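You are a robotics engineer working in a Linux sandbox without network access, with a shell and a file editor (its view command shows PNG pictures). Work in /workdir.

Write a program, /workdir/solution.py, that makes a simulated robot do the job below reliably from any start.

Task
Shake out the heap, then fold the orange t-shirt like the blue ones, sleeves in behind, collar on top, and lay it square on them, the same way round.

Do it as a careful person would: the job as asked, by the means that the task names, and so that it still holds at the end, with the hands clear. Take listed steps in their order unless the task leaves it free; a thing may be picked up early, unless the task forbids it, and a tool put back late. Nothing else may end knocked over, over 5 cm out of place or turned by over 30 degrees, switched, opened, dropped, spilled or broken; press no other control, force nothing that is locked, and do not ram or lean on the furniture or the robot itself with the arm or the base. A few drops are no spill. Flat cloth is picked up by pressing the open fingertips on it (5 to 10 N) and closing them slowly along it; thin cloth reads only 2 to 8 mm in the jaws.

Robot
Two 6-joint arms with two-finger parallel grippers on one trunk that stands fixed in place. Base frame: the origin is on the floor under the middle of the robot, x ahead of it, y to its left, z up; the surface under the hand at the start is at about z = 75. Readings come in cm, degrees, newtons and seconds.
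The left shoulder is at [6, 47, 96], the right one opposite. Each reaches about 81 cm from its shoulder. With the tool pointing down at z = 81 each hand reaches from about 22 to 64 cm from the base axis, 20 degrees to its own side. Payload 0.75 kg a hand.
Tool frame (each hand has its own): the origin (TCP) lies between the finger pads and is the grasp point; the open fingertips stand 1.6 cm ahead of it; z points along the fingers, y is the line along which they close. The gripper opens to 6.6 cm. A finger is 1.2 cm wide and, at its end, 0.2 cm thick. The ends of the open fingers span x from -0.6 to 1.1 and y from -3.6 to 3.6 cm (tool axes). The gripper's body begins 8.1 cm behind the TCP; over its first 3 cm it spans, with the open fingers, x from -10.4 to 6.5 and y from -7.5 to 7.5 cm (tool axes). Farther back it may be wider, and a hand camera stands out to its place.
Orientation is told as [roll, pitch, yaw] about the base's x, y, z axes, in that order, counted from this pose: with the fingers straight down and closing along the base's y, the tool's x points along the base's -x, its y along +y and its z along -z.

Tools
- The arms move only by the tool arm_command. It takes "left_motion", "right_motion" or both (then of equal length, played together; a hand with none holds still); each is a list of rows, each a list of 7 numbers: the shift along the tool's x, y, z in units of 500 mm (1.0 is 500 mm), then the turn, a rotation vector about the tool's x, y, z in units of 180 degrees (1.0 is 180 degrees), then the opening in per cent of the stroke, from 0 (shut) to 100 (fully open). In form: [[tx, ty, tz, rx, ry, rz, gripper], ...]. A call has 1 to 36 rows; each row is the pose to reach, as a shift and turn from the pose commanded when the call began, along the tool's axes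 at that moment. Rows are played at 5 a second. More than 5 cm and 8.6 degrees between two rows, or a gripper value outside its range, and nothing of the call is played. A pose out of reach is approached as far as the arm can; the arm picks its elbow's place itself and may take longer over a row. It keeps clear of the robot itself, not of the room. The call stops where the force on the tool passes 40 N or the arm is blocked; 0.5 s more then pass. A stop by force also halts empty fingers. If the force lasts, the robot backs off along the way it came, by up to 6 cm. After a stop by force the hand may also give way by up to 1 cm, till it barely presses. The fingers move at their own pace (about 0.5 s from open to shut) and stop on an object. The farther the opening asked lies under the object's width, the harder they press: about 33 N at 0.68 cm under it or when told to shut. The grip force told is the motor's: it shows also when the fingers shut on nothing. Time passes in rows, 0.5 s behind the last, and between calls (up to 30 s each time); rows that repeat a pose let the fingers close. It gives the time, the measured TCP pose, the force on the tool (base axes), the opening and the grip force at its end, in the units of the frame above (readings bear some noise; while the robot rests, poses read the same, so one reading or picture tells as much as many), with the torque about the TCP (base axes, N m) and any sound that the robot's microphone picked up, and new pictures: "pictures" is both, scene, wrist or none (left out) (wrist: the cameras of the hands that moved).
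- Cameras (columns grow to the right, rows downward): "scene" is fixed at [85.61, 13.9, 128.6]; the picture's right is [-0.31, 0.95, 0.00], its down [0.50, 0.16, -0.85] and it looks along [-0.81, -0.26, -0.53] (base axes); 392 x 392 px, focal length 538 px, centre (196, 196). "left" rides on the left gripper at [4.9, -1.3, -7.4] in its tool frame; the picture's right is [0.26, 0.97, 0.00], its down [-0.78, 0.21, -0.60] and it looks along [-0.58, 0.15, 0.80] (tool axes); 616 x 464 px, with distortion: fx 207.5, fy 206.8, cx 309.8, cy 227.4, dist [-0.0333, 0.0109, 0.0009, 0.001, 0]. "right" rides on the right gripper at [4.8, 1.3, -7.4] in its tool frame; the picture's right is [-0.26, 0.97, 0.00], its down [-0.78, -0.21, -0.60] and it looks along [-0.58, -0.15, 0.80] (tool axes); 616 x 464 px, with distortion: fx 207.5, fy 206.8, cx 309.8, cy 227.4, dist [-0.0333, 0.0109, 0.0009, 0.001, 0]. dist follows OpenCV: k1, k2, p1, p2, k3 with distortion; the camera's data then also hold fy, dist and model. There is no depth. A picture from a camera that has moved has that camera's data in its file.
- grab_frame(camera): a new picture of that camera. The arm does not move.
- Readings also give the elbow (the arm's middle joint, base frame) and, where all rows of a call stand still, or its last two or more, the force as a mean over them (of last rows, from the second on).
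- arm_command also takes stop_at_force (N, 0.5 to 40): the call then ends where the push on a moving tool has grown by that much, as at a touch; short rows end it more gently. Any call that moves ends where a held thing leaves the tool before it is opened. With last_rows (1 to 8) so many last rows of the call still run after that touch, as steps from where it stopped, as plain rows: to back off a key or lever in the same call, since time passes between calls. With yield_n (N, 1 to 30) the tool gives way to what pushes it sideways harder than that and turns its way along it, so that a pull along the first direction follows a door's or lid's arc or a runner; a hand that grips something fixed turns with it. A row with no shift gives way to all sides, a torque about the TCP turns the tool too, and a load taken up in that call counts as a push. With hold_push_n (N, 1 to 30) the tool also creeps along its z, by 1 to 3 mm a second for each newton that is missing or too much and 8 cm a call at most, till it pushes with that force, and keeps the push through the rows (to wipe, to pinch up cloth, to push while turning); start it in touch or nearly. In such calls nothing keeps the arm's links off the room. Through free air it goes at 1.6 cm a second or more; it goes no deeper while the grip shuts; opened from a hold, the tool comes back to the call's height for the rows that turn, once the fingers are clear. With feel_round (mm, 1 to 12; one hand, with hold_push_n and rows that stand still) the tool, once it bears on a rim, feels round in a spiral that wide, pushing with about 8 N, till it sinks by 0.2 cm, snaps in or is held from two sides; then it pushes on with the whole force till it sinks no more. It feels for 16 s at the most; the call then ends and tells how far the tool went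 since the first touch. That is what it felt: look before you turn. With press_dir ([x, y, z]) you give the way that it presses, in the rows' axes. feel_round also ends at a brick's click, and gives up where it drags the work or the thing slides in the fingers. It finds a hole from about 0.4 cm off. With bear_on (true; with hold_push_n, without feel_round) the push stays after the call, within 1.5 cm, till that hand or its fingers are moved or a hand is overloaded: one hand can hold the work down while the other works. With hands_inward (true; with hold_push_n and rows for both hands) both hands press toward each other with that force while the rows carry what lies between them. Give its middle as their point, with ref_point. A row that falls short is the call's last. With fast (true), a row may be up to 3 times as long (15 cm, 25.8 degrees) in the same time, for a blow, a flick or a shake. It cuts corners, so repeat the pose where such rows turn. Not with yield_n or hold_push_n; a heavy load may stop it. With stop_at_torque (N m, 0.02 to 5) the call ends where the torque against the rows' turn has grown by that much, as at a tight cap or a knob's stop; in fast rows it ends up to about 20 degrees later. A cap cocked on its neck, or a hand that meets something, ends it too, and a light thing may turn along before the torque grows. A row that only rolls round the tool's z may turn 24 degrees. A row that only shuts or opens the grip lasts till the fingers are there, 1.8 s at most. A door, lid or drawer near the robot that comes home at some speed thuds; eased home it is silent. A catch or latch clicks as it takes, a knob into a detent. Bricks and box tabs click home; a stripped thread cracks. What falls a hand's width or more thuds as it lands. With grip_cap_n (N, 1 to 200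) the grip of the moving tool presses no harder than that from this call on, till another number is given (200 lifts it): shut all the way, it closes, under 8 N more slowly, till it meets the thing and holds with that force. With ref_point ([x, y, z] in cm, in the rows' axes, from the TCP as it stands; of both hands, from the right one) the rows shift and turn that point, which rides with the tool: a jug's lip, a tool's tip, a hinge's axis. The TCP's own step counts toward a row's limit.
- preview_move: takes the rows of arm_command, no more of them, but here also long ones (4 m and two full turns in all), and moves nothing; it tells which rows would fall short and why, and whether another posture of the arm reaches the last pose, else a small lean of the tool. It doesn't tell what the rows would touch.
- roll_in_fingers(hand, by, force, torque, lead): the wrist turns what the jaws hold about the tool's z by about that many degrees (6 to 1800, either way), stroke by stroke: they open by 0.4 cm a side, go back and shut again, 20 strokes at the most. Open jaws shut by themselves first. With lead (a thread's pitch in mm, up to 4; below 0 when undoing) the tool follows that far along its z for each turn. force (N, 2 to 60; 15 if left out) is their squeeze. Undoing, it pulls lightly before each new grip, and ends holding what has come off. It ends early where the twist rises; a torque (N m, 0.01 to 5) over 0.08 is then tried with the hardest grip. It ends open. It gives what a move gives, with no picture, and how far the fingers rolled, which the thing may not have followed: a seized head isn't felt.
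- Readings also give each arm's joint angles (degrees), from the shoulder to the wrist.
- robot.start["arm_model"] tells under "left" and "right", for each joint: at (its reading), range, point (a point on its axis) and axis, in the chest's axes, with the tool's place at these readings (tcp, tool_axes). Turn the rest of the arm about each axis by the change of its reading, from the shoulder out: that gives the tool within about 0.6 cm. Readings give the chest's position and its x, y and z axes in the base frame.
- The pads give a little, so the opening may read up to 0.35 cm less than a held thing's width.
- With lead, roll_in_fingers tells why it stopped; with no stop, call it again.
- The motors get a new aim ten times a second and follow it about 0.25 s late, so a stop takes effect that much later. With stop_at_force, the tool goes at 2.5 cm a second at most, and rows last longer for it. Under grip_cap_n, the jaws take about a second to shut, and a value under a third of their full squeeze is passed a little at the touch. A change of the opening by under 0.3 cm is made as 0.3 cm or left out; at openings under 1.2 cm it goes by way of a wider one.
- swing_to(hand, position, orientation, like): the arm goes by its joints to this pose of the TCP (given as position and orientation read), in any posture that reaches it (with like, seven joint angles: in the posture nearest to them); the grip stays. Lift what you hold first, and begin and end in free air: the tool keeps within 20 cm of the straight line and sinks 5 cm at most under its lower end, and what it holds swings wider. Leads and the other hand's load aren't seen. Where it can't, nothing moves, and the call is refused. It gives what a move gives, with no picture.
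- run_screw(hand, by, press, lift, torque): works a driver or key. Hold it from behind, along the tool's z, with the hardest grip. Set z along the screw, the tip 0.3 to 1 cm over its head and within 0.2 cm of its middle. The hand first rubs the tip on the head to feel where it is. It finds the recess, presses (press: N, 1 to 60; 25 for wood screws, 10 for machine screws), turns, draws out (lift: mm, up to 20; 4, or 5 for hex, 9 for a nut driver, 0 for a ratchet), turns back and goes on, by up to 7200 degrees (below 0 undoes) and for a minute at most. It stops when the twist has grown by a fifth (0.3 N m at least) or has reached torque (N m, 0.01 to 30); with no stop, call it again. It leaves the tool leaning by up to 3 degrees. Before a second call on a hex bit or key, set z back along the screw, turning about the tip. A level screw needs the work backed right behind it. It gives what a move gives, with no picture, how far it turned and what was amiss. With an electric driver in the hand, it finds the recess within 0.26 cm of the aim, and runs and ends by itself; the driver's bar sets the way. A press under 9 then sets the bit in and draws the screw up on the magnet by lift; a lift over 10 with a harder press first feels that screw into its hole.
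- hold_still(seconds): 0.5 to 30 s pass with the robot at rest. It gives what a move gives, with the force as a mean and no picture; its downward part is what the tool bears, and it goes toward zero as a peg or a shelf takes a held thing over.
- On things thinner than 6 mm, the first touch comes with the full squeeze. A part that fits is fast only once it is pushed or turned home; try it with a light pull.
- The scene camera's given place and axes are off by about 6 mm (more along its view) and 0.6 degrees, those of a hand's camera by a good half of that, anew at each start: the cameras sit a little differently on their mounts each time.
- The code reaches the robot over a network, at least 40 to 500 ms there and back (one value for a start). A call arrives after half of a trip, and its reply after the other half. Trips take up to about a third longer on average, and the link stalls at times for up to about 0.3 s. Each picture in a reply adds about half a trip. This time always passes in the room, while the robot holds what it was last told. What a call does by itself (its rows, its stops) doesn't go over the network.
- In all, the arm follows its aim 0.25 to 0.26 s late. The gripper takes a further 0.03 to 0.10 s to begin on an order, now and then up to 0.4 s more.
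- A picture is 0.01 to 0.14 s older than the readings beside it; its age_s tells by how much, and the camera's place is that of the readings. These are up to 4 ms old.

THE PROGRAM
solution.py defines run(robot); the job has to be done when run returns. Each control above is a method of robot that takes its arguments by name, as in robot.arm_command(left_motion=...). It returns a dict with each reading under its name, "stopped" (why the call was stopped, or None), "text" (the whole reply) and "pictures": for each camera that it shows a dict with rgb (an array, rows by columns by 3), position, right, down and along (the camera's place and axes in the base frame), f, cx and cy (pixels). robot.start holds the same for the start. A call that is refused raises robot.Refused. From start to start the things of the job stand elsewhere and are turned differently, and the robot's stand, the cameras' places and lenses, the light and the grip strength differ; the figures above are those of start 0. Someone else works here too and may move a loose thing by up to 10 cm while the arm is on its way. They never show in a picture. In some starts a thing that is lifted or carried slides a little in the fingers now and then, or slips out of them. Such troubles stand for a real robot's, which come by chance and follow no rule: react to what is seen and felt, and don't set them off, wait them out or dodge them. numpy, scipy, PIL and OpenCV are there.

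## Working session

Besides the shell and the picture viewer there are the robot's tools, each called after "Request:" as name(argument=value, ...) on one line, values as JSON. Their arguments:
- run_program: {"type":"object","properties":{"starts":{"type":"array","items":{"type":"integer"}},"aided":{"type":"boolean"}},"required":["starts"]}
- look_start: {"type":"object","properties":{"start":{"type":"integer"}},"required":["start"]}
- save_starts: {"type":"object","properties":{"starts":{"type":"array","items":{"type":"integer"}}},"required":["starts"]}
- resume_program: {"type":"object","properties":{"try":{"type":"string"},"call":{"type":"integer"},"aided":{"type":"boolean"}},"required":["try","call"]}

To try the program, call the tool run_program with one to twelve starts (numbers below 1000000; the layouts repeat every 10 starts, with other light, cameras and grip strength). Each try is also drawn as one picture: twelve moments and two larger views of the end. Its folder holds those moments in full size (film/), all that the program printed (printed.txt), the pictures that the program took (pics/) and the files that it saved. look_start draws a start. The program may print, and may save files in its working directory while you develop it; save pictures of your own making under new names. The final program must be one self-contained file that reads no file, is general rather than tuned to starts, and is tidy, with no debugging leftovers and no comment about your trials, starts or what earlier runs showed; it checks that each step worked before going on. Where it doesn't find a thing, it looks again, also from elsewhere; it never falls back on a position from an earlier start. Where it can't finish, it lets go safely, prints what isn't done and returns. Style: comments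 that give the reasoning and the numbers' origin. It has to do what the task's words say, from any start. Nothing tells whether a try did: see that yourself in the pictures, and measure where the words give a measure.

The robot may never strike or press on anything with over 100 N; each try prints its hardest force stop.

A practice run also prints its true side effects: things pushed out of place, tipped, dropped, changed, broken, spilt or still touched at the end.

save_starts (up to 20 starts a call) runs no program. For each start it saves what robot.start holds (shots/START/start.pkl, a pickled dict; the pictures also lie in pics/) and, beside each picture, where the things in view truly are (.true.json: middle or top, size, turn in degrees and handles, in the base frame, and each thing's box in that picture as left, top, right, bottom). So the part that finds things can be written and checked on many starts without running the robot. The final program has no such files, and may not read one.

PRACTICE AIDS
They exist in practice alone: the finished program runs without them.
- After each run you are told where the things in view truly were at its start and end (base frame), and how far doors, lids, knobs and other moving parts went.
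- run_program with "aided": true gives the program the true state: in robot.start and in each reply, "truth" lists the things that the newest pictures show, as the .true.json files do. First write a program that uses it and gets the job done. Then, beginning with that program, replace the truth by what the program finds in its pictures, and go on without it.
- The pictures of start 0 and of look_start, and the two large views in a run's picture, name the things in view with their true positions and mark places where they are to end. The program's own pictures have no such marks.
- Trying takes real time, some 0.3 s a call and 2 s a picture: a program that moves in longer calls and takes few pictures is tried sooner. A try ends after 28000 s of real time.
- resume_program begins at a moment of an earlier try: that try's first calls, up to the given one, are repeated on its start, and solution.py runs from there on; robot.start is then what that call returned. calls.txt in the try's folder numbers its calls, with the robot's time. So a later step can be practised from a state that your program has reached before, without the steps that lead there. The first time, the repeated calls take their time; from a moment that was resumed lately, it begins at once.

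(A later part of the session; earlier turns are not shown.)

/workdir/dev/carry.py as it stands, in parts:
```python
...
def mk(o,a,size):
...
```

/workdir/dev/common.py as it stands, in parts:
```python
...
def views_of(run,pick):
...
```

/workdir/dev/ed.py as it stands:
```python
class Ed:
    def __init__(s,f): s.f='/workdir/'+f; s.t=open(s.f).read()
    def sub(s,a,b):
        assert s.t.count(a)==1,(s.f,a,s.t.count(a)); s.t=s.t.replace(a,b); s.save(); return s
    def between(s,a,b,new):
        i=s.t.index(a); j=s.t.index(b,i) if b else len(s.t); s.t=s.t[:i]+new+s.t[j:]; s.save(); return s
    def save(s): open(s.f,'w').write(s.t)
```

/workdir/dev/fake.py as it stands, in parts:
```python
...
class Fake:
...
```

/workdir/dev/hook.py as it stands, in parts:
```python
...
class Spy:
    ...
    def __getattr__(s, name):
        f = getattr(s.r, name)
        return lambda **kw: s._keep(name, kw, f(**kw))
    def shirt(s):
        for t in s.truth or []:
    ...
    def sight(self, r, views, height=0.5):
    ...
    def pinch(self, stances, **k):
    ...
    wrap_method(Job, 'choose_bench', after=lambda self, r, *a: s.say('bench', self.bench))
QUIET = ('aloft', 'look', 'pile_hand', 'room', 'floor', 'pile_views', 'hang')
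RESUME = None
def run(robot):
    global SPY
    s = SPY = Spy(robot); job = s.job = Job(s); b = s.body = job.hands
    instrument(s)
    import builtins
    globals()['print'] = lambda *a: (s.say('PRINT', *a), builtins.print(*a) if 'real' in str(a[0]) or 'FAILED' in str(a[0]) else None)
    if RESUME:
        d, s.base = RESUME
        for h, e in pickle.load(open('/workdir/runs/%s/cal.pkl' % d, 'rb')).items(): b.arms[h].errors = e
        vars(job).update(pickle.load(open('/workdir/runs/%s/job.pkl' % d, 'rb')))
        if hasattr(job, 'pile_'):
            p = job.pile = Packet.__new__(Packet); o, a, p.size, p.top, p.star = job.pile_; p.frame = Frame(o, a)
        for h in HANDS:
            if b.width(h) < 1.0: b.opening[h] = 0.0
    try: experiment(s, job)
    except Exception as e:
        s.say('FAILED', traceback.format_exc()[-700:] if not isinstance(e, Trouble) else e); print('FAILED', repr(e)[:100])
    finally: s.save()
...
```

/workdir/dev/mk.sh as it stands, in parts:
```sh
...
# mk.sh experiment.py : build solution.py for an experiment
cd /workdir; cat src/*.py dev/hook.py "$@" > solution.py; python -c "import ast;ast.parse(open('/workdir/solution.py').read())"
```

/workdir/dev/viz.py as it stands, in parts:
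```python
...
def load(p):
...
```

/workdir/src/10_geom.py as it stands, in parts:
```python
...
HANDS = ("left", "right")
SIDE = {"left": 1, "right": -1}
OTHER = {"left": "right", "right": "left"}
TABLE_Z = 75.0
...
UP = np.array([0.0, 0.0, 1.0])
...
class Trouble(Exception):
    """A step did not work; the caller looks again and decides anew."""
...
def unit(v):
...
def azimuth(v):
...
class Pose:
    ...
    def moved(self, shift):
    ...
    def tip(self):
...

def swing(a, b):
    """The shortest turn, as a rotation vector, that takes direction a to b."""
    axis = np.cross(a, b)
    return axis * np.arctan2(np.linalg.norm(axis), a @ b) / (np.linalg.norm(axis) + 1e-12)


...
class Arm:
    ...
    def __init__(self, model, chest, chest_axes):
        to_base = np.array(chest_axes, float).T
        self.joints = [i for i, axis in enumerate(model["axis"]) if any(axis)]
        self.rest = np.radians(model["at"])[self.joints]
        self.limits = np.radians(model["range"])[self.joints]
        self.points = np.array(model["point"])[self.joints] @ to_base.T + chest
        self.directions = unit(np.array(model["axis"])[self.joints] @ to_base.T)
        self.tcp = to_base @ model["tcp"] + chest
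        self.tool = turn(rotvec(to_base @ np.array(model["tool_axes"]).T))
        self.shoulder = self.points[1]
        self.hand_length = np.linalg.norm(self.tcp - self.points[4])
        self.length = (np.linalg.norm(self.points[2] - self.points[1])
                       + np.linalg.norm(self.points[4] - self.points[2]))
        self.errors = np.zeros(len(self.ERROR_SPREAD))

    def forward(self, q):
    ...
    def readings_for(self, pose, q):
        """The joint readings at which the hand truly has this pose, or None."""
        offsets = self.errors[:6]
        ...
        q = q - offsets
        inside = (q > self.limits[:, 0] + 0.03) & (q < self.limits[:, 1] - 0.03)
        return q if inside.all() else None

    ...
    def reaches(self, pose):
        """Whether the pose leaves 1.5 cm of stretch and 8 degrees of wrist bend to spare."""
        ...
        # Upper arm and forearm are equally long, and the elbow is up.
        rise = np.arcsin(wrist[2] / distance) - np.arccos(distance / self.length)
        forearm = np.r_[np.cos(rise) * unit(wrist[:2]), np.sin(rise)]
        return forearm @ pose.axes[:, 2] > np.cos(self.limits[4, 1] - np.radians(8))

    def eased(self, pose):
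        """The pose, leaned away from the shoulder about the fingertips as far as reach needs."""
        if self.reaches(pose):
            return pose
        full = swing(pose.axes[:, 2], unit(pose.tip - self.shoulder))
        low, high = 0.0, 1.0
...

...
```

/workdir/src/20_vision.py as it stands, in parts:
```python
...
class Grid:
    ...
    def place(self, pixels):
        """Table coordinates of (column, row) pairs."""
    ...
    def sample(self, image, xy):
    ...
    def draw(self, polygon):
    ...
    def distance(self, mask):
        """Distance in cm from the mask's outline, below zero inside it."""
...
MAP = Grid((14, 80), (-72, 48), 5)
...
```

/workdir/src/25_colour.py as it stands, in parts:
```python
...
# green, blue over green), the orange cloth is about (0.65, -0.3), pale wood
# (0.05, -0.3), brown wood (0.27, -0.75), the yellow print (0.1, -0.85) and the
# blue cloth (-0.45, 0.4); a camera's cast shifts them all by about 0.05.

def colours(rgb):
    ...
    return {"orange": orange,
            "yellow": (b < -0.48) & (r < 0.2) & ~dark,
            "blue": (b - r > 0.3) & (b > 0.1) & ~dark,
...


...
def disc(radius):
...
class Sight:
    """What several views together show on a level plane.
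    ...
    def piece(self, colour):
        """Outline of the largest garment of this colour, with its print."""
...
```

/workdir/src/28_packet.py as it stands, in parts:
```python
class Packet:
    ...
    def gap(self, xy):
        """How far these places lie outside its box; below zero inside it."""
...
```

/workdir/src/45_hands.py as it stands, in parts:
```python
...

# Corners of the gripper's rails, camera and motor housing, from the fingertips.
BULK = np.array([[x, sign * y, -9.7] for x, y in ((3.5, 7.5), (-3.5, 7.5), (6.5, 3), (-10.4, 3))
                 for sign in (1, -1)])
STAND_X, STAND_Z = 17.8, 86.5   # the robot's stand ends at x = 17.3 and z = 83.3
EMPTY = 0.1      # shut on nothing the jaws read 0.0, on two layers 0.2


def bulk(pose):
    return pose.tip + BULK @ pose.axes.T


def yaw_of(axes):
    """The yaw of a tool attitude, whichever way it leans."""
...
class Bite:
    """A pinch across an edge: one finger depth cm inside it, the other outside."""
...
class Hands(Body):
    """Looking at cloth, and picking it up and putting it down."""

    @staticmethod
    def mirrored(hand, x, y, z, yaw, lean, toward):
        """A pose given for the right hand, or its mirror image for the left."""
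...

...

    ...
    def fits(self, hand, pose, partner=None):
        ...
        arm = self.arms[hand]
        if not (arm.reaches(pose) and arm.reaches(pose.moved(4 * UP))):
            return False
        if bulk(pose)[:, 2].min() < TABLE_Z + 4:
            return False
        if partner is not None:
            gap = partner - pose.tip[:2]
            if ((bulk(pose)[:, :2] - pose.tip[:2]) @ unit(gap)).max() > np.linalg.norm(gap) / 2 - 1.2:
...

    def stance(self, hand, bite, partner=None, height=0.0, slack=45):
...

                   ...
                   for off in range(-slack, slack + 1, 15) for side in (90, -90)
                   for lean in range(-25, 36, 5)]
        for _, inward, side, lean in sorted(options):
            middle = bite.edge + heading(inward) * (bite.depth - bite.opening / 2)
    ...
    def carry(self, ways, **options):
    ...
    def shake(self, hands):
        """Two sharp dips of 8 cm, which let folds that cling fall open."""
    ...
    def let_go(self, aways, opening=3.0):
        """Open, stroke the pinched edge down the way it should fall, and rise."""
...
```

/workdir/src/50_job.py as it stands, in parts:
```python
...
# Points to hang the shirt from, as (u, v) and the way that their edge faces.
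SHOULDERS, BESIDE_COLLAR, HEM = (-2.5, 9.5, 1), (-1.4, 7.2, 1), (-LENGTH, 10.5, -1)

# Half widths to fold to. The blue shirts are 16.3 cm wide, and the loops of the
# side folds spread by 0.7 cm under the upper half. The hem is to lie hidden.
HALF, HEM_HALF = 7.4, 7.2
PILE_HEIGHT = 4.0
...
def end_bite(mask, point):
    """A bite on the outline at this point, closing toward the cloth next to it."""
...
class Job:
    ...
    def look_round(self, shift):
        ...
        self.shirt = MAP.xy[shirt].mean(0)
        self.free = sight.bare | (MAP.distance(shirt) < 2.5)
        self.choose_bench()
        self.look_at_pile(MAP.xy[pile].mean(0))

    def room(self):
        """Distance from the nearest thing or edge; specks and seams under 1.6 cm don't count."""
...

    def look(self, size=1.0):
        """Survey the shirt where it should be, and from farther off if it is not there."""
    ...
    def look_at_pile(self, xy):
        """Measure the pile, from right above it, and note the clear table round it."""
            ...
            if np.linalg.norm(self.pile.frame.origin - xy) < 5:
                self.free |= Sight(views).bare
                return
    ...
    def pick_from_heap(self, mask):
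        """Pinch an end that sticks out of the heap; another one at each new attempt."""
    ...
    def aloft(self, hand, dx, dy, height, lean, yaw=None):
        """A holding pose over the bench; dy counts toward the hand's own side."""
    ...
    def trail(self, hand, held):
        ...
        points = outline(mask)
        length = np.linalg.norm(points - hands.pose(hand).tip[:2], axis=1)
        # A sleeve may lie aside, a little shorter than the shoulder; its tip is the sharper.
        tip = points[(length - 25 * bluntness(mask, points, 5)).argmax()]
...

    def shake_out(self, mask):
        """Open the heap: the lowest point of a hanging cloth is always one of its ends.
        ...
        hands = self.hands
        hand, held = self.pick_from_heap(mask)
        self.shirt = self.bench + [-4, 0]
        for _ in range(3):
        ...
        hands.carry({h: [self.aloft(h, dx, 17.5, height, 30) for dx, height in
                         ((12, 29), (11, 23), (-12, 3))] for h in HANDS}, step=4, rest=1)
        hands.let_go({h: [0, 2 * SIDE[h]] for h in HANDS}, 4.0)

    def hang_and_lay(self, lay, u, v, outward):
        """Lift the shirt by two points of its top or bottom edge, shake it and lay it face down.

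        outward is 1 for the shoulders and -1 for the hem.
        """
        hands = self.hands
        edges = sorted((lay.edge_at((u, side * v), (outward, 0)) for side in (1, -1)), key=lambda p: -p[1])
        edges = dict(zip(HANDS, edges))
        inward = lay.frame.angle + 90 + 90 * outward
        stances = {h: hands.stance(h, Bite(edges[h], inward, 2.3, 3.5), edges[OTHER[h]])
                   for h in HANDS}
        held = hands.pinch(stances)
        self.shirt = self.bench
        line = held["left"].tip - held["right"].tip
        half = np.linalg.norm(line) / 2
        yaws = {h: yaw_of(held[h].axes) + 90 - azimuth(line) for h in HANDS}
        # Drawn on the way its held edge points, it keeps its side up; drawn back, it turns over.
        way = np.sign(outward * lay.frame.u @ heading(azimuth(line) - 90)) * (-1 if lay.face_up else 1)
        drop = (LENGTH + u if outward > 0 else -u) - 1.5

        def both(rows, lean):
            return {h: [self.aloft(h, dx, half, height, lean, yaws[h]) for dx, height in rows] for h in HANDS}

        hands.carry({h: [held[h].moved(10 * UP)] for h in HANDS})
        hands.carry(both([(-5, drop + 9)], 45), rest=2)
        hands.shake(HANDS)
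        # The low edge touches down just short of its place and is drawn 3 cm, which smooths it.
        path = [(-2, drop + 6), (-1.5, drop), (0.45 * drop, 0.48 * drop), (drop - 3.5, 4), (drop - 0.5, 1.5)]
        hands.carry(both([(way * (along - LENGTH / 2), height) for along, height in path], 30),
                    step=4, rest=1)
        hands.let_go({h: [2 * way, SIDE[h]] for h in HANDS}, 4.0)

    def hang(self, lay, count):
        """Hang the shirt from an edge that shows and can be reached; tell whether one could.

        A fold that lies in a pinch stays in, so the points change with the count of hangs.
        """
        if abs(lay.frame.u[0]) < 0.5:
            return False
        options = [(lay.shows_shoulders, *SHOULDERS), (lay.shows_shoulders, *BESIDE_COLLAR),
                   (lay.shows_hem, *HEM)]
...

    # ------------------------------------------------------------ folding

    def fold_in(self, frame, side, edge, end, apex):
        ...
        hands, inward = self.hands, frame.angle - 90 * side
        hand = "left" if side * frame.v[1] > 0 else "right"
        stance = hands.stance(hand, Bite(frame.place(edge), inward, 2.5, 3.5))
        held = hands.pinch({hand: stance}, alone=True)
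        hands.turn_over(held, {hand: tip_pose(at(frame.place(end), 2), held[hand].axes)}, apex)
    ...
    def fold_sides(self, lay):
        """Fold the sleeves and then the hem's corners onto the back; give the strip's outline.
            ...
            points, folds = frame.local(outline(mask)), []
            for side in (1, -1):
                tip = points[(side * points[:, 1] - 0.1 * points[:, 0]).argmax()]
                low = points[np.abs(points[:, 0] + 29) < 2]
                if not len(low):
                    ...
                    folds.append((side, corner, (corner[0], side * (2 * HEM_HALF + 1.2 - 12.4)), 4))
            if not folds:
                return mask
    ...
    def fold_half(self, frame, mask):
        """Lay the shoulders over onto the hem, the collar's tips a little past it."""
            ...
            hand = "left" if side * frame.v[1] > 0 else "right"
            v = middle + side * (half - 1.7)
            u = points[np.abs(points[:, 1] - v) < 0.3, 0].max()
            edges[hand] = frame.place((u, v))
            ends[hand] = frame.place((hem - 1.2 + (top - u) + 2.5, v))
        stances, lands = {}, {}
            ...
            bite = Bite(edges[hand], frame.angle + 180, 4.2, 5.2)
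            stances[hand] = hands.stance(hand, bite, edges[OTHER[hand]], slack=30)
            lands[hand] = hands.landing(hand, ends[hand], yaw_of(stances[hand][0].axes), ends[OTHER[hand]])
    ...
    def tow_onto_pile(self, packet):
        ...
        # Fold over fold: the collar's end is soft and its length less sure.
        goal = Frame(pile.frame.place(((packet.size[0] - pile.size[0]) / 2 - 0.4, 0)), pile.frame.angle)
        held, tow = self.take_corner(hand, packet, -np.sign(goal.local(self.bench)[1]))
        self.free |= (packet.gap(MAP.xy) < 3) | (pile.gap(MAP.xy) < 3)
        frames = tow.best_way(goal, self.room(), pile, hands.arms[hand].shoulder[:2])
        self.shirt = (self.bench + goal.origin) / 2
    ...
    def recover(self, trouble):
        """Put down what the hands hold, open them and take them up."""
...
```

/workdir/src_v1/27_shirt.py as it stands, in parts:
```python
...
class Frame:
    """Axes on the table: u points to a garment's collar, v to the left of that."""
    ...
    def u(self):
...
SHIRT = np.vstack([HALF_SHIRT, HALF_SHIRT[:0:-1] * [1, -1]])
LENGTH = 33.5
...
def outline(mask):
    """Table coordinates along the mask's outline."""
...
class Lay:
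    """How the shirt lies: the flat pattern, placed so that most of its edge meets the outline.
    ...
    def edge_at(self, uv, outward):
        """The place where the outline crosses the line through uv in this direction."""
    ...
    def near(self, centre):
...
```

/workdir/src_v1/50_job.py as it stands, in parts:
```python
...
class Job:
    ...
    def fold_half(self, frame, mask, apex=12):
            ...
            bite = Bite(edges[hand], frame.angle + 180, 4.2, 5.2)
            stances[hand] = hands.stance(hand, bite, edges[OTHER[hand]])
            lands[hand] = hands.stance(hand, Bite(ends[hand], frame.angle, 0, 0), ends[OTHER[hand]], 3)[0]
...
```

```bash
cd /workdir; python - <<'E'
exec(open('/workdir/dev/ed.py').read())
Ed('src/25_colour.py').sub('"yellow": (b < -0.48) & (r < 0.2) & ~dark,','"yellow": (b < -0.52) & (r < 0.38) & ~dark,').sub('''# (0.05, -0.3), brown wood (0.27, -0.75), the yellow print (0.1, -0.85) and the
# blue cloth (-0.45, 0.4); a camera's cast shifts them all by about 0.05.''','''# (0.05, -0.3), brown wood (0.27, -0.75), the yellow print (0.15, -0.85) and the
# blue cloth (-0.45, 0.4); a camera's cast shifts them all by about 0.05. Print
# and brown wood are too alike to part, so print is sought only within a shirt.''')
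Ed('src/10_geom.py').sub('''        self.errors = np.zeros(len(self.ERROR_SPREAD))
''','''        # The shoulder's stop keeps the upper arm above the level; 2 degrees are spared.
        self.lowest_rise = (np.arcsin(unit(self.points[2] - self.shoulder)[2])
                            - (self.limits[1, 1] - self.rest[1]) + np.radians(2))
        self.errors = np.zeros(len(self.ERROR_SPREAD))
''').sub('''        inside = (q > self.limits[:, 0] + 0.03) & (q < self.limits[:, 1] - 0.03)
''','''        inside = (q > self.limits[:, 0] + 0.01) & (q < self.limits[:, 1] - 0.01)
''').sub('''        rise = np.arcsin(wrist[2] / distance) - np.arccos(distance / self.length)
        forearm = np.r_[np.cos(rise) * unit(wrist[:2]), np.sin(rise)]
        return forearm @ pose.axes[:, 2] > np.cos(self.limits[4, 1] - np.radians(8))
''','''        slope, bend = np.arcsin(wrist[2] / distance), np.arccos(distance / self.length)
        forearm = np.r_[np.cos(slope - bend) * unit(wrist[:2]), np.sin(slope - bend)]
        return (slope + bend > self.lowest_rise
                and forearm @ pose.axes[:, 2] > np.cos(self.limits[4, 1] - np.radians(8)))
''').sub('''        """The pose, leaned away from the shoulder about the fingertips as far as reach needs."""
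        if self.reaches(pose):
            return pose
''','''        """The nearest pose in reach: leaned, and raised if its body would then touch the table."""
        for _ in range(4):
            leaned = self.leaned(pose)
            lack = TABLE_Z + 2.5 - bulk(leaned)[:, 2].min()
            if lack < 0.1:
                break
            pose = pose.moved(0.7 * lack * UP)
        return leaned

    def leaned(self, pose):
        """The pose, leaned away from the shoulder about the fingertips as far as reach needs."""
        if self.reaches(pose):
            return pose
''').sub('''def swing(a, b):''','''# Corners of the gripper's rails, camera and motor housing, from the fingertips.
BULK = np.array([[x, sign * y, -9.7] for x, y in ((3.5, 7.5), (-3.5, 7.5), (6.5, 3), (-10.4, 3))
                 for sign in (1, -1)])


def bulk(pose):
    return pose.tip + BULK @ pose.axes.T


def swing(a, b):''')
Ed('src/45_hands.py').between("# Corners of the gripper's rails","STAND_X, STAND_Z","").sub('''def bulk(pose):
    return pose.tip + BULK @ pose.axes.T


''','').sub('''        if bulk(pose)[:, 2].min() < TABLE_Z + 4:''','''        if bulk(pose)[:, 2].min() < TABLE_Z + 3:''').sub('''        if not (arm.reaches(pose) and arm.reaches(pose.moved(4 * UP))):
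            return False
''','''        if not (arm.reaches(pose) and arm.reaches(pose.moved(4 * UP))):
            return False
        fingers = pose.tip[:2] + np.outer([-0.5, 0.5], pose.opening * pose.axes[:2, 1])
        if pose.tip[2] < TABLE_Z + 1 and MAP.sample(self.room, fingers).min() < 0.5:
            return False
''').sub('''    """Looking at cloth, and picking it up and putting it down."""
''','''    """Looking at cloth, and picking it up and putting it down."""

    room = None     # map of the distance from the nearest other thing or the table's edge
''').sub('''                   for lean in range(-25, 36, 5)]
        for _, inward''','''                   for lean in range(-25, 41, 5)]
        for _, inward''')
J=Ed('src/50_job.py')
J.sub('''        self.free = sight.bare | (MAP.distance(shirt) < 2.5)
        self.choose_bench()
        self.look_at_pile(MAP.xy[pile].mean(0))
''','''        # The heap's picture spills over the table round it.
        spill = np.uint8((sight.votes["orange"] > 0) & (MAP.distance(shirt) < 6))
        self.free = np.zeros(MAP.shape, bool)
        self.note_free(sight.bare | (cv2.dilate(spill | shirt, disc(1)) > 0))
        self.choose_bench()
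        self.look_at_pile(MAP.xy[pile].mean(0))
''')
J.between('    def room(self):','    def look(self, size','''    def note_free(self, mask):
        """Add to the clear table; specks and seams under 1.6 cm don't count as things."""
        self.free |= mask
        self.hands.room = MAP.distance(cv2.morphologyEx(np.uint8(self.free), cv2.MORPH_CLOSE, disc(0.8)) == 0)

    def choose_bench(self):
        """The place where the flat shirt, collar away, has room and its far end is in reach."""
        hands, edge = self.hands, Lay.EDGE + [LENGTH / 2, 0]

        def cost(centre):
            cramped = np.maximum(2.2 - MAP.sample(hands.room, centre + edge), 0)
            # A hand pinches up to 71 cm from its shoulder, but awkwardly beyond 65.
            far = [np.linalg.norm(centre + (14, 5.5 * SIDE[hand]) - hands.arms[hand].shoulder[:2])
                   for hand in HANDS]
            return ((cramped ** 2).sum() + 0.15 * max(max(far) - 65, 0) ** 2
                    + 0.4 * abs(centre[0] - 42) + 0.05 * abs(centre[1]))

        # Nearer than x = 38, the robot's stand is in the way of the hands at the hem.
        self.bench = min((np.array([x, y], float) for x in np.arange(38, 46, 0.5) for y in range(-14, 15)),
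                         key=cost)

''')
J.sub("self.free |= Sight(views).bare","self.note_free(Sight(views).bare)")
J.sub("self.free |= (packet.gap(MAP.xy) < 3) | (pile.gap(MAP.xy) < 3)","room = np.where(pile.gap(MAP.xy) < 6, 9.0, hands.room)").sub("goal, self.room(), pile","goal, room, pile")
J.sub('''    def shake_out(self, mask):''','''    def shake_out(self, hand, held):''').sub('''        hand, held = self.pick_from_heap(mask)
''','')
J.sub('''        length = np.linalg.norm(points - hands.pose(hand).tip[:2], axis=1)
''','''        # What lies behind the holding hand is only the picture of the raised cloth.
        offsets = points - hands.pose(hand).tip[:2]
        length = np.linalg.norm(offsets, axis=1) * (SIDE[other] * offsets[:, 1] > 0)
''')
J.sub('''((12, 29), (11, 23), (-12, 3))]''','''((11, 29), (10, 23), (-13, 3))]''')
J.between('    def hang_and_lay(','    # ------------------------------------------------------------ folding','''    def hang_and_lay(self, lay, u, v, outward):
        """Lift the shirt by two points of its top or bottom edge, shake it and lay it collar away.

        outward is 1 for the shoulders and -1 for the hem.
        """
        hands = self.hands
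        edges = sorted((lay.edge_at((u, side * v), (outward, 0)) for side in (1, -1)), key=lambda p: -p[1])
        edges = dict(zip(HANDS, edges))
        inward = lay.frame.angle + 90 + 90 * outward
        stances = {h: hands.stance(h, Bite(edges[h], inward, 2.3, 3.5), edges[OTHER[h]])
                   for h in HANDS}
        held = hands.pinch(stances)
        self.shirt = self.bench
        line = held["left"].tip - held["right"].tip
        half = np.linalg.norm(line) / 2
        yaws = {h: yaw_of(held[h].axes) + 90 - azimuth(line) for h in HANDS}
        drop = (LENGTH + u if outward > 0 else -u) - 1.5

        def both(rows):
            return {h: [self.aloft(h, dx, half, height, lean, yaws[h]) for dx, height, lean in rows]
                    for h in HANDS}

        hands.carry({h: [held[h].moved(10 * UP)] for h in HANDS})
        hands.carry(both([(-5, drop + 9, 45)]), rest=2)
        hands.shake(HANDS)
        # The low edge touches down just short of its place and is drawn 3 cm, which smooths it.
        # The hands straighten up on the way: leaning in, they would curl the sleeves under.
        path = [(-2, drop + 6, 30), (-1.5, drop, 25), (0.45 * drop, 0.48 * drop, END_LEAN),
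                (drop - 3.5, 4, END_LEAN), (drop - 0.5, 1.5, END_LEAN)]
        hands.carry(both([(outward * (along - LENGTH / 2), *rest) for along, *rest in path]), step=4, rest=1)
        hands.let_go({h: [2 * outward, SIDE[h]] for h in HANDS}, 4.0)

    def hang(self, lay, count):
        """Hang the shirt from an edge that shows and can be reached; tell whether one could.

        A fold that lies in a pinch stays in, so the points change with the count of hangs.
        """
        options = [(lay.shows_shoulders, *points) for points in (SHOULDERS, BESIDE_COLLAR)]
        options = options[::-1] if count == 2 else options
        for shows, *points in [*options, (lay.shows_hem, *HEM)]:
            try:
                if shows and abs(lay.frame.u[0]) > 0.5:
                    self.hang_and_lay(lay, *points)
                    return True
            except OutOfReach:
                pass
        return False

    def pick_to_turn(self, lay):
        """Pinch the hem's corner of a shirt that lies face up and collar away.

        Laid collar away by both hands, it would always come face up again.
        Shaken out by this corner it swaps sides, as the right hand takes the left one.
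        """
        points = outline(lay.mask)
        corner = points[np.linalg.norm(points - lay.frame.place((-LENGTH - 2, 14.4)), axis=1).argmin()]
        stance = self.hands.stance("right", end_bite(lay.mask, corner))
        return "right", self.hands.pinch({"right": stance}, alone=True)["right"]

    def spread(self):
        """Bring the shirt to lie flat on the bench, face down and collar away."""
        hangs, turning = 0, False
        for _ in range(10):
            lay = Lay(self.look())
            away = lay.frame.u[0] > 0.95 and lay.near(self.bench)
            if away and lay.flat and not lay.face_up:
                return lay
            try:
                turning = away and lay.face_up and lay.shows_hem and not turning
                hangs += 1
                if turning or hangs > 4 or not self.hang(lay, hangs - 1):
                    hangs = 0
                    self.shake_out(*(self.pick_to_turn(lay) if turning else self.pick_from_heap(lay.mask)))
            except Trouble as trouble:
                self.recover(trouble)
        raise Trouble("the shirt does not come to lie flat")

''')
J.sub("SHOULDERS, BESIDE_COLLAR, HEM = (-2.5, 9.5, 1), (-1.4, 7.2, 1), (-LENGTH, 10.5, -1)\n","SHOULDERS, BESIDE_COLLAR, HEM = (-3.3, 11.2, 1), (-2.0, 8.5, 1), (-LENGTH, 10.5, -1)\nEND_LEAN = 10\n")
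J.sub('''        hand = "left" if side * frame.v[1] > 0 else "right"
        stance = hands.stance(hand, Bite(frame.place(edge), inward, 2.5, 3.5))
''','''
        def stretch(hand):
            # Pinching takes more reach than laying down, for which the hand may lean farther.
            return (np.linalg.norm(frame.place([edge, end]) - hands.arms[hand].shoulder[:2], axis=1) + (4, 0)).max()

        hand = min(HANDS, key=stretch)
        stance = hands.stance(hand, Bite(frame.place(edge), inward, 2.5, 3.5))
''')
J.between('''                low = points[np.abs(points[:, 0] + 29) < 2]''','''            if not folds:''','''                low = points[points[:, 0] < -24]
                if not len(low):
                    raise Trouble("the shirt has not stayed flat")
                corner = low[(side * low[:, 1] - 0.5 * low[:, 0]).argmax()]
                if side * tip[1] > 15:
                    reach = (side * tip[1] + 20.3) / 2
                    folds.append((side, tip, (-9.3, side * (2 * HALF + 3.2 - reach)), 9))
                elif (side * low[:, 1]).max() > HALF + 0.6:
                    # The whole fingertip has to come on the cloth, so 2.5 cm up from the corner.
                    above = low[np.abs(low[:, 0] - corner[0] - 2.5) < 1]
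                    edge = above[(side * above[:, 1]).argmax()] if len(above) else corner
                    folds.append((side, edge, (2.8 - LENGTH, side * (2 * HEM_HALF + 1.2 - 12.4)), 4))
''')
J.sub("HALF, HEM_HALF = 7.4, 7.2","HALF, HEM_HALF = 7.6, 7.1")
J.sub(", edges[OTHER[hand]], slack=30)",", edges[OTHER[hand]])")
J.sub('''            hand = "left" if side * frame.v[1] > 0 else "right"
            v = middle''','''            v = middle''').sub('''        for side in (1, -1):
            v = middle + side''','''        for hand, side in SIDE.items():
            v = middle + side''')
J.sub("hem - 1.2 + (top - u) + 2.5","hem - 1.8 + (top - u) + 2.5")
J.sub("/ 2 - 0.4, 0)), pile.frame.angle)","/ 2 + 0.2, 0)), pile.frame.angle)")
Ed('dev/hook.py').sub("QUIET = ('aloft', 'look', 'pile_hand', 'room',","QUIET = ('aloft', 'look', 'pile_hand', 'note_free',").sub("""        f = getattr(s.r, name)
""","""        f = getattr(s.r, name)
        if time.time() - s.t0 > CAP: raise TimeoutError('cap')
""").sub("RESUME = None\n","RESUME = None; CAP = 2000\n").sub("        if hasattr(job, 'pile_'):","        if job.free is not None: job.note_free(job.free)\n        if hasattr(job, 'pile_'):")
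E
cat > dev/t16.py <<'E'
"""whole job on the kinematic stand-in with ideal pictures, for every layout's bench"""
exec(open('/workdir/dev/common.py').read()); exec(open('/workdir/dev/carry.py').read())
from fake import Fake
from types import SimpleNamespace as N
piles=[(42,-44.5,-102),(42.7,-41.8,-88),(42,-32,-89),(32,-46,-82),(38,-47,-85),(31,-44,-94),(42,-32,-86),(38,-41,-79),(42,-33,-83),(32,-52,-81)]
for k in eval(sys.argv[1]):
    f='/workdir/dev/free%d.pkl'%k
    if not os.path.exists(f):
        S=Sight(views_of('035_start2%d'%k,lambda L:L[:12]),1.0); shirt=S.piece('orange'); spill=np.uint8((S.votes["orange"]>0)&(MAP.distance(shirt)<6))
        pickle.dump(S.bare|(cv2.dilate(spill|shirt,disc(1))>0),open(f,'wb'))
    fk=Fake(globals(),k); j=Job(fk); j.free=pickle.load(open(f,'rb')); j.note_free(j.free); j.choose_bench(); j.pile=mk(piles[k][:2],piles[k][2]+90,(16.7,16)); out=[]
    def lean(p): return '%.0f/%.0f'%(yaw_of(p.axes),np.degrees(np.arccos(-p.axes[2,2])))
    h=j.hands; P=h.pinch; LG=h.let_go
    h.pinch=lambda st,**kw:(out.append('P '+' '.join(x[0]+lean(p) for x,(p,_) in st.items())),P(st,**kw))[1]
    h.let_go=lambda aw,*a:(out.append('L '+' '.join(x[0]+lean(h.pose(x))+' z%.0f'%(h.pose(x).tip[2]-75) for x in aw)),LG(aw,*a))[1]
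    for off in eval(sys.argv[2]):
      F=Frame(j.bench+[LENGTH/2,0]+off[:2],off[2]); out.clear()
      lay=N(frame=F,mask=MAP.draw(F.place(SHIRT)),edge_at=lambda uv,o:F.place(uv))
      masks=[MAP.draw(F.place([(0,7),(0,-7),(-17,-7.4),(-33.5,-12),(-33.5,12),(-17,7.4)])),MAP.draw(F.place([(0,7.3),(0,-7.3),(-33.8,-7.3),(-33.8,7.3)]))]; it=iter(masks)
      j.look=lambda *a:N(piece=lambda c:next(it))
      for name,fn in (('hang',lambda:j.hang_and_lay(lay,*SHOULDERS)),('sides',lambda:j.fold_sides(lay)),('half',lambda:j.fold_half(F,masks[1])),('turn',lambda:j.pick_to_turn(lay)),('tow',lambda:j.tow_onto_pile(mk(F.place((-26.5,0)),F.angle+180,(17,16))))):
        try: fn()
        except Trouble as e: out.append('!!%s %s'%(name,e))
      print(k,j.bench,off,' | '.join(o for o in out if len(sys.argv)>3 or '!!' in o))
E
python dev/t16.py "range(10)" "[(0,0,0),(1.2,-1,4),(-1.2,1,-4)]"; python dev/t16.py "(1,9)" "[(0,0,0)]" v
```

```text
0 [42.5  0. ] (0, 0, 0) 
0 [42.5  0. ] (1.2, -1, 4) 
0 [42.5  0. ] (-1.2, 1, -4) 
1 [42.  0.] (0, 0, 0) 
1 [42.  0.] (1.2, -1, 4) 
1 [42.  0.] (-1.2, 1, -4) !!turn the right hand cannot pinch at [25. 16.]
2 [42.5  0. ] (0, 0, 0) 
2 [42.5  0. ] (1.2, -1, 4) 
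2 [42.5  0. ] (-1.2, 1, -4) 
3 [38.5 -4. ] (0, 0, 0) 
3 [38.5 -4. ] (1.2, -1, 4) 
3 [38.5 -4. ] (-1.2, 1, -4) !!turn the right hand cannot pinch at [21. 12.]
4 [40.5 -3. ] (0, 0, 0) !!turn the right hand cannot pinch at [24.  9.]
4 [40.5 -3. ] (1.2, -1, 4) !!half the left hand cannot pinch at [58.  2.]
4 [40.5 -3. ] (-1.2, 1, -4) !!turn the right hand cannot pinch at [23. 13.]
5 [38.5 -5. ] (0, 0, 0) 
5 [38.5 -5. ] (1.2, -1, 4) 
5 [38.5 -5. ] (-1.2, 1, -4) !!turn the right hand cannot pinch at [21. 11.]
6 [42.  0.] (0, 0, 0) 
6 [42.  0.] (1.2, -1, 4) 
6 [42.  0.] (-1.2, 1, -4) !!turn the right hand cannot pinch at [25. 16.]
7 [39. -4.] (0, 0, 0) 
7 [39. -4.] (1.2, -1, 4) 
7 [39. -4.] (-1.2, 1, -4) !!turn the right hand cannot pinch at [22. 12.]
8 [44.5  0. ] (0, 0, 0) 
8 [44.5  0. ] (1.2, -1, 4) 
8 [44.5  0. ] (-1.2, 1, -4) 
9 [ 38. -11.] (0, 0, 0) !!half the left hand cannot lay cloth at [22. -6.]
9 [ 38. -11.] (1.2, -1, 4) !!half the left hand cannot pinch at [56. -6.]
9 [ 38. -11.] (-1.2, 1, -4) 
1 [42.  0.] (0, 0, 0) P l-90/10 r90/10 | L l-90/10 z2 r90/10 z2 | P l-0/0 | L l0/17 z2 | P r-0/0 | L r-0/17 z2 | P l-0/0 | L l0/0 z2 | P r-0/0 | L r-0/0 z2 | P l-90/40 r90/40 | L l-90/30 z3 r90/30 z3 | P r90/15 | P r105/15 | L r-73/0 z6
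9 [ 38. -11.] (0, 0, 0) P l-90/25 r90/5 | L l-90/15 z2 r90/10 z2 | P l-0/0 | L l0/36 z2 | P r-0/0 | L r-0/0 z2 | P r-0/10 | L r-0/10 z2 | P r-0/10 | L r-0/10 z2 | !!half the left hand cannot lay cloth at [22. -6.] | P r30/25 | P r105/0 | L r-66/0 z6
```

```bash
cd /workdir; ls -la src dev runs | head -150; wc -l src/*; cat dev/mk.sh
```

```text
dev:
total 11308
drwxr-xr-x 2 agent agent    4096 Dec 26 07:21 .
drwxr-xr-x 9 agent agent    4096 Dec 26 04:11 ..
-rw-r--r-- 1 agent agent  193020 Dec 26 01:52 M_007_start0.pkl
-rw-r--r-- 1 agent agent  114617 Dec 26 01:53 M_007_start2.pkl
-rw-r--r-- 1 agent agent  144802 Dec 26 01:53 M_007_start9.pkl
-rw-r--r-- 1 agent agent    2561 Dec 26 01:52 ba.py
-rw-r--r-- 1 agent agent    4972 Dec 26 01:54 ba2.py
-rw-r--r-- 1 agent agent    2796 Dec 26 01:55 ba3.py
-rw-r--r-- 1 agent agent     437 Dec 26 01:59 cal_007_start0.pkl
-rw-r--r-- 1 agent agent     437 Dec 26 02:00 cal_007_start2.pkl
-rw-r--r-- 1 agent agent     437 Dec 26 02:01 cal_007_start9.pkl
-rw-r--r-- 1 agent agent    6081 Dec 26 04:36 carry.py
-rw-r--r-- 1 agent agent    3884 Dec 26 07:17 common.py
-rw-r--r-- 1 agent agent    2163 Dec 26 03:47 dbg.py
-rw-r--r-- 1 agent agent    1114 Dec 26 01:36 e1.py
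-rw-r--r-- 1 agent agent    1184 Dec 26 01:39 e2.py
-rw-r--r-- 1 agent agent     799 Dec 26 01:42 e3.py
-rw-r--r-- 1 agent agent     944 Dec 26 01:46 e4.py
-rw-r--r-- 1 agent agent     932 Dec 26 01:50 e5.py
-rw-r--r-- 1 agent agent     362 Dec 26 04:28 ed.py
-rw-r--r-- 1 agent agent    2021 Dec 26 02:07 fake.py
-rw-r--r-- 1 agent agent  198164 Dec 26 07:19 free0.pkl
-rw-r--r-- 1 agent agent  198164 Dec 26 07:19 free1.pkl
-rw-r--r-- 1 agent agent  198164 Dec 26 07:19 free2.pkl
-rw-r--r-- 1 agent agent  198164 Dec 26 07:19 free3.pkl
-rw-r--r-- 1 agent agent  198164 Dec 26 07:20 free4.pkl
-rw-r--r-- 1 agent agent  198164 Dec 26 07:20 free5.pkl
-rw-r--r-- 1 agent agent  198164 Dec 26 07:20 free6.pkl
-rw-r--r-- 1 agent agent  198164 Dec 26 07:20 free7.pkl
-rw-r--r-- 1 agent agent  198164 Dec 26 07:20 free8.pkl
-rw-r--r-- 1 agent agent  198164 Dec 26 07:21 free9.pkl
-rw-r--r-- 1 agent agent    8227 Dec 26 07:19 hook.py
-rw-r--r-- 1 agent agent    1342 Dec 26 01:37 kin.py
-rwxr-xr-x 1 agent agent     269 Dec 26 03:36 last.sh
-rw-r--r-- 1 agent agent    3225 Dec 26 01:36 lib0.py
-rw-r--r-- 1 agent agent    7103 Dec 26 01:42 lib1.py
-rwxr-xr-x 1 agent agent     200 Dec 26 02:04 mk.sh
-rw-r--r-- 1 agent agent     896 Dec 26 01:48 orth.py
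-rw-r--r-- 1 agent agent    5574 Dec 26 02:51 prim.py
-rw-r--r-- 1 agent agent 1101535 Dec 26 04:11 room0.pkl
-rw-r--r-- 1 agent agent 1101535 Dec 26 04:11 room2.pkl
-rw-r--r-- 1 agent agent 1101535 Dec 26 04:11 room3.pkl
-rw-r--r-- 1 agent agent 1101535 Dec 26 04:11 room4.pkl
-rw-r--r-- 1 agent agent 1101535 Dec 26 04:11 room5.pkl
-rw-r--r-- 1 agent agent 1101535 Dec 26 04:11 room7.pkl
-rw-r--r-- 1 agent agent 1101535 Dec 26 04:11 room8.pkl
-rw-r--r-- 1 agent agent 1101535 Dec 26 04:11 room9.pkl
-rw-r--r-- 1 agent agent     647 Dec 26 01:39 show.py
-rw-r--r-- 1 agent agent    1169 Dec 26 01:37 t1.py
-rw-r--r-- 1 agent agent     966 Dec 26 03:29 t10.py
-rw-r--r-- 1 agent agent     764 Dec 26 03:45 t11.py
-rw-r--r-- 1 agent agent     880 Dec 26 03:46 t12.py
-rw-r--r-- 1 agent agent    1838 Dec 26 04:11 t13.py
-rw-r--r-- 1 agent agent    1478 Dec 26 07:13 t14.py
-rw-r--r-- 1 agent agent     700 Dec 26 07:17 t15.py
-rw-r--r-- 1 agent agent    2061 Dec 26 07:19 t16.py
-rw-r--r-- 1 agent agent    1567 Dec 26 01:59 t2.py
-rw-r--r-- 1 agent agent     272 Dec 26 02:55 t3.py
-rw-r--r-- 1 agent agent     542 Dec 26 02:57 t4.py
-rw-r--r-- 1 agent agent    1332 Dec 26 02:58 t5.py
-rw-r--r-- 1 agent agent     580 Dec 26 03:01 t6.py
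-rw-r--r-- 1 agent agent     790 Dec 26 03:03 t7.py
-rw-r--r-- 1 agent agent    1211 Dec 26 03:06 t8.py
-rw-r--r-- 1 agent agent     537 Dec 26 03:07 t9.py
-rw-r--r-- 1 agent agent     555 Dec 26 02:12 top.py
-rw-r--r-- 1 agent agent    3394 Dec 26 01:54 true_007_start0.pkl
-rw-r--r-- 1 agent agent    3394 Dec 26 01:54 true_007_start9.pkl
-rw-r--r-- 1 agent agent    1977 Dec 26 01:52 viz.py
-rw-r--r-- 1 agent agent    1016 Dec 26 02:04 x1.py
-rw-r--r-- 1 agent agent     880 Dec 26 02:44 x10.py
-rw-r--r-- 1 agent agent     220 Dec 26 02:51 x11.py
-rw-r--r-- 1 agent agent    1200 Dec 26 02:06 x2.py
-rw-r--r-- 1 agent agent     815 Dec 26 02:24 x3.py
-rw-r--r-- 1 agent agent     757 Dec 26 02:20 x4.py
-rw-r--r-- 1 agent agent     596 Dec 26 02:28 x5.py
-rw-r--r-- 1 agent agent     501 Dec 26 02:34 x6.py
-rw-r--r-- 1 agent agent     678 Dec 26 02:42 x7.py
-rw-r--r-- 1 agent agent    1456 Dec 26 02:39 x8.py
-rw-r--r-- 1 agent agent     269 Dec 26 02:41 x9.py
-rw-r--r-- 1 agent agent      79 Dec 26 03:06 y1.py
-rw-r--r-- 1 agent agent     206 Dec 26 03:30 y2.py
-rw-r--r-- 1 agent agent     270 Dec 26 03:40 y3.py
-rw-r--r-- 1 agent agent     505 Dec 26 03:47 y4.py
-rw-r--r-- 1 agent agent     176 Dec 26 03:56 y5.py
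-rw-r--r-- 1 agent agent     220 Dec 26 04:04 y6.py
-rw-r--r-- 1 agent agent     117 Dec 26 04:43 y7.py
-rw-r--r-- 1 agent agent     279 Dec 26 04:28 y8.py
-rw-r--r-- 1 agent agent     190 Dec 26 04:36 y9.py

runs:
total 268
drwxr-xr-x 67 agent agent 4096 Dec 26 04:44 .
drwxr-xr-x  9 agent agent 4096 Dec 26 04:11 ..
drwxr-xr-x  3 agent agent 4096 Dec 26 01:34 002_start1
drwxr-xr-x  4 agent agent 4096 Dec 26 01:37 003_start0
drwxr-xr-x  4 agent agent 4096 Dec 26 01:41 004_start0
drwxr-xr-x  4 agent agent 4096 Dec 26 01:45 005_start0
drwxr-xr-x  4 agent agent 4096 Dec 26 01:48 006_start0
drwxr-xr-x  4 agent agent 4096 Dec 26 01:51 007_start0
drwxr-xr-x  4 agent agent 4096 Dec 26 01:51 007_start2
drwxr-xr-x  4 agent agent 4096 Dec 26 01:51 007_start9
drwxr-xr-x  4 agent agent 4096 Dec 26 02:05 008_start0
drwxr-xr-x  4 agent agent 4096 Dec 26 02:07 009_start3
drwxr-xr-x  4 agent agent 4096 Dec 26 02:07 009_start4
drwxr-xr-x  4 agent agent 4096 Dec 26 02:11 010_start3
drwxr-xr-x  4 agent agent 4096 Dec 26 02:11 010_start4
drwxr-xr-x  4 agent agent 4096 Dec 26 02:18 011_start3
drwxr-xr-x  4 agent agent 4096 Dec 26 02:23 012_start3
drwxr-xr-x  4 agent agent 4096 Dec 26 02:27 013_start3
drwxr-xr-x  4 agent agent 4096 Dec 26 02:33 014_start3
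drwxr-xr-x  4 agent agent 4096 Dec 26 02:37 015_start3
drwxr-xr-x  4 agent agent 4096 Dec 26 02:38 016_start3
drwxr-xr-x  4 agent agent 4096 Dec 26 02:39 017_start0
drwxr-xr-x  4 agent agent 4096 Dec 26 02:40 018_start3
drwxr-xr-x  4 agent agent 4096 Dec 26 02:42 019_start3
drwxr-xr-x  4 agent agent 4096 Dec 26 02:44 020_start3
drwxr-xr-x  4 agent agent 4096 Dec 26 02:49 021_start3
drwxr-xr-x  4 agent agent 4096 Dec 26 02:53 022_start10
drwxr-xr-x  4 agent agent 4096 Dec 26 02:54 022_start11
drwxr-xr-x  4 agent agent 4096 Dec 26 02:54 022_start12
drwxr-xr-x  4 agent agent 4096 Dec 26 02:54 022_start13
drwxr-xr-x  4 agent agent 4096 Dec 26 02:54 022_start14
drwxr-xr-x  4 agent agent 4096 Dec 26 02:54 022_start15
drwxr-xr-x  4 agent agent 4096 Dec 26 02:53 022_start16
drwxr-xr-x  4 agent agent 4096 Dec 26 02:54 022_start17
drwxr-xr-x  4 agent agent 4096 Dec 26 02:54 022_start18
drwxr-xr-x  4 agent agent 4096 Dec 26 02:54 022_start19
drwxr-xr-x  4 agent agent 4096 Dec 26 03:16 023_start10
drwxr-xr-x  4 agent agent 4096 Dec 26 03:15 023_start11
drwxr-xr-x  4 agent agent 4096 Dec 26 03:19 023_start12
drwxr-xr-x  4 agent agent 4096 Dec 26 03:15 023_start13
drwxr-xr-x  4 agent agent 4096 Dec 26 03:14 023_start14
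drwxr-xr-x  4 agent agent 4096 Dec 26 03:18 023_start15
drwxr-xr-x  4 agent agent 4096 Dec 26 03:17 023_start16
drwxr-xr-x  4 agent agent 4096 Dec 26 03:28 023_start17
drwxr-xr-x  4 agent agent 4096 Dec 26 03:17 023_start18
drwxr-xr-x  4 agent agent 4096 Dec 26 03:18 023_start19
drwxr-xr-x  4 agent agent 4096 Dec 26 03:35 024_start11
drwxr-xr-x  4 agent agent 4096 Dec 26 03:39 025_start11
drwxr-xr-x  4 agent agent 4096 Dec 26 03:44 026_start11
drwxr-xr-x  4 agent agent 4096 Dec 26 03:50 027_start11
drwxr-xr-x  4 agent agent 4096 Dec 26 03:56 028_start11
drwxr-xr-x  4 agent agent 4096 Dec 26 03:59 029_start11
drwxr-xr-x  4 agent agent 4096 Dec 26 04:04 030_start11
drwxr-xr-x  4 agent agent 4096 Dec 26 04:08 031_start11
drwxr-xr-x  4 agent agent 4096 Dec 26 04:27 032_start13
drwxr-xr-x  4 agent agent 4096 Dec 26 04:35 033_start13
drwxr-xr-x  4 agent agent 4096 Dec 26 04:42 034_start13
  230 src/10_geom.py
   95 src/20_vision.py
   84 src/25_colour.py
  142 src/27_shirt.py
   44 src/28_packet.py
   63 src/29_tow.py
   91 src/30_calib.py
   96 src/40_body.py
  170 src/45_hands.py
  422 src/50_job.py
 1437 total
#!/bin/bash
# mk.sh experiment.py : build solution.py for an experiment
cd /workdir; cat src/*.py dev/hook.py "$@" > solution.py; python -c "import ast;ast.parse(open('/workdir/solution.py').read())"
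```

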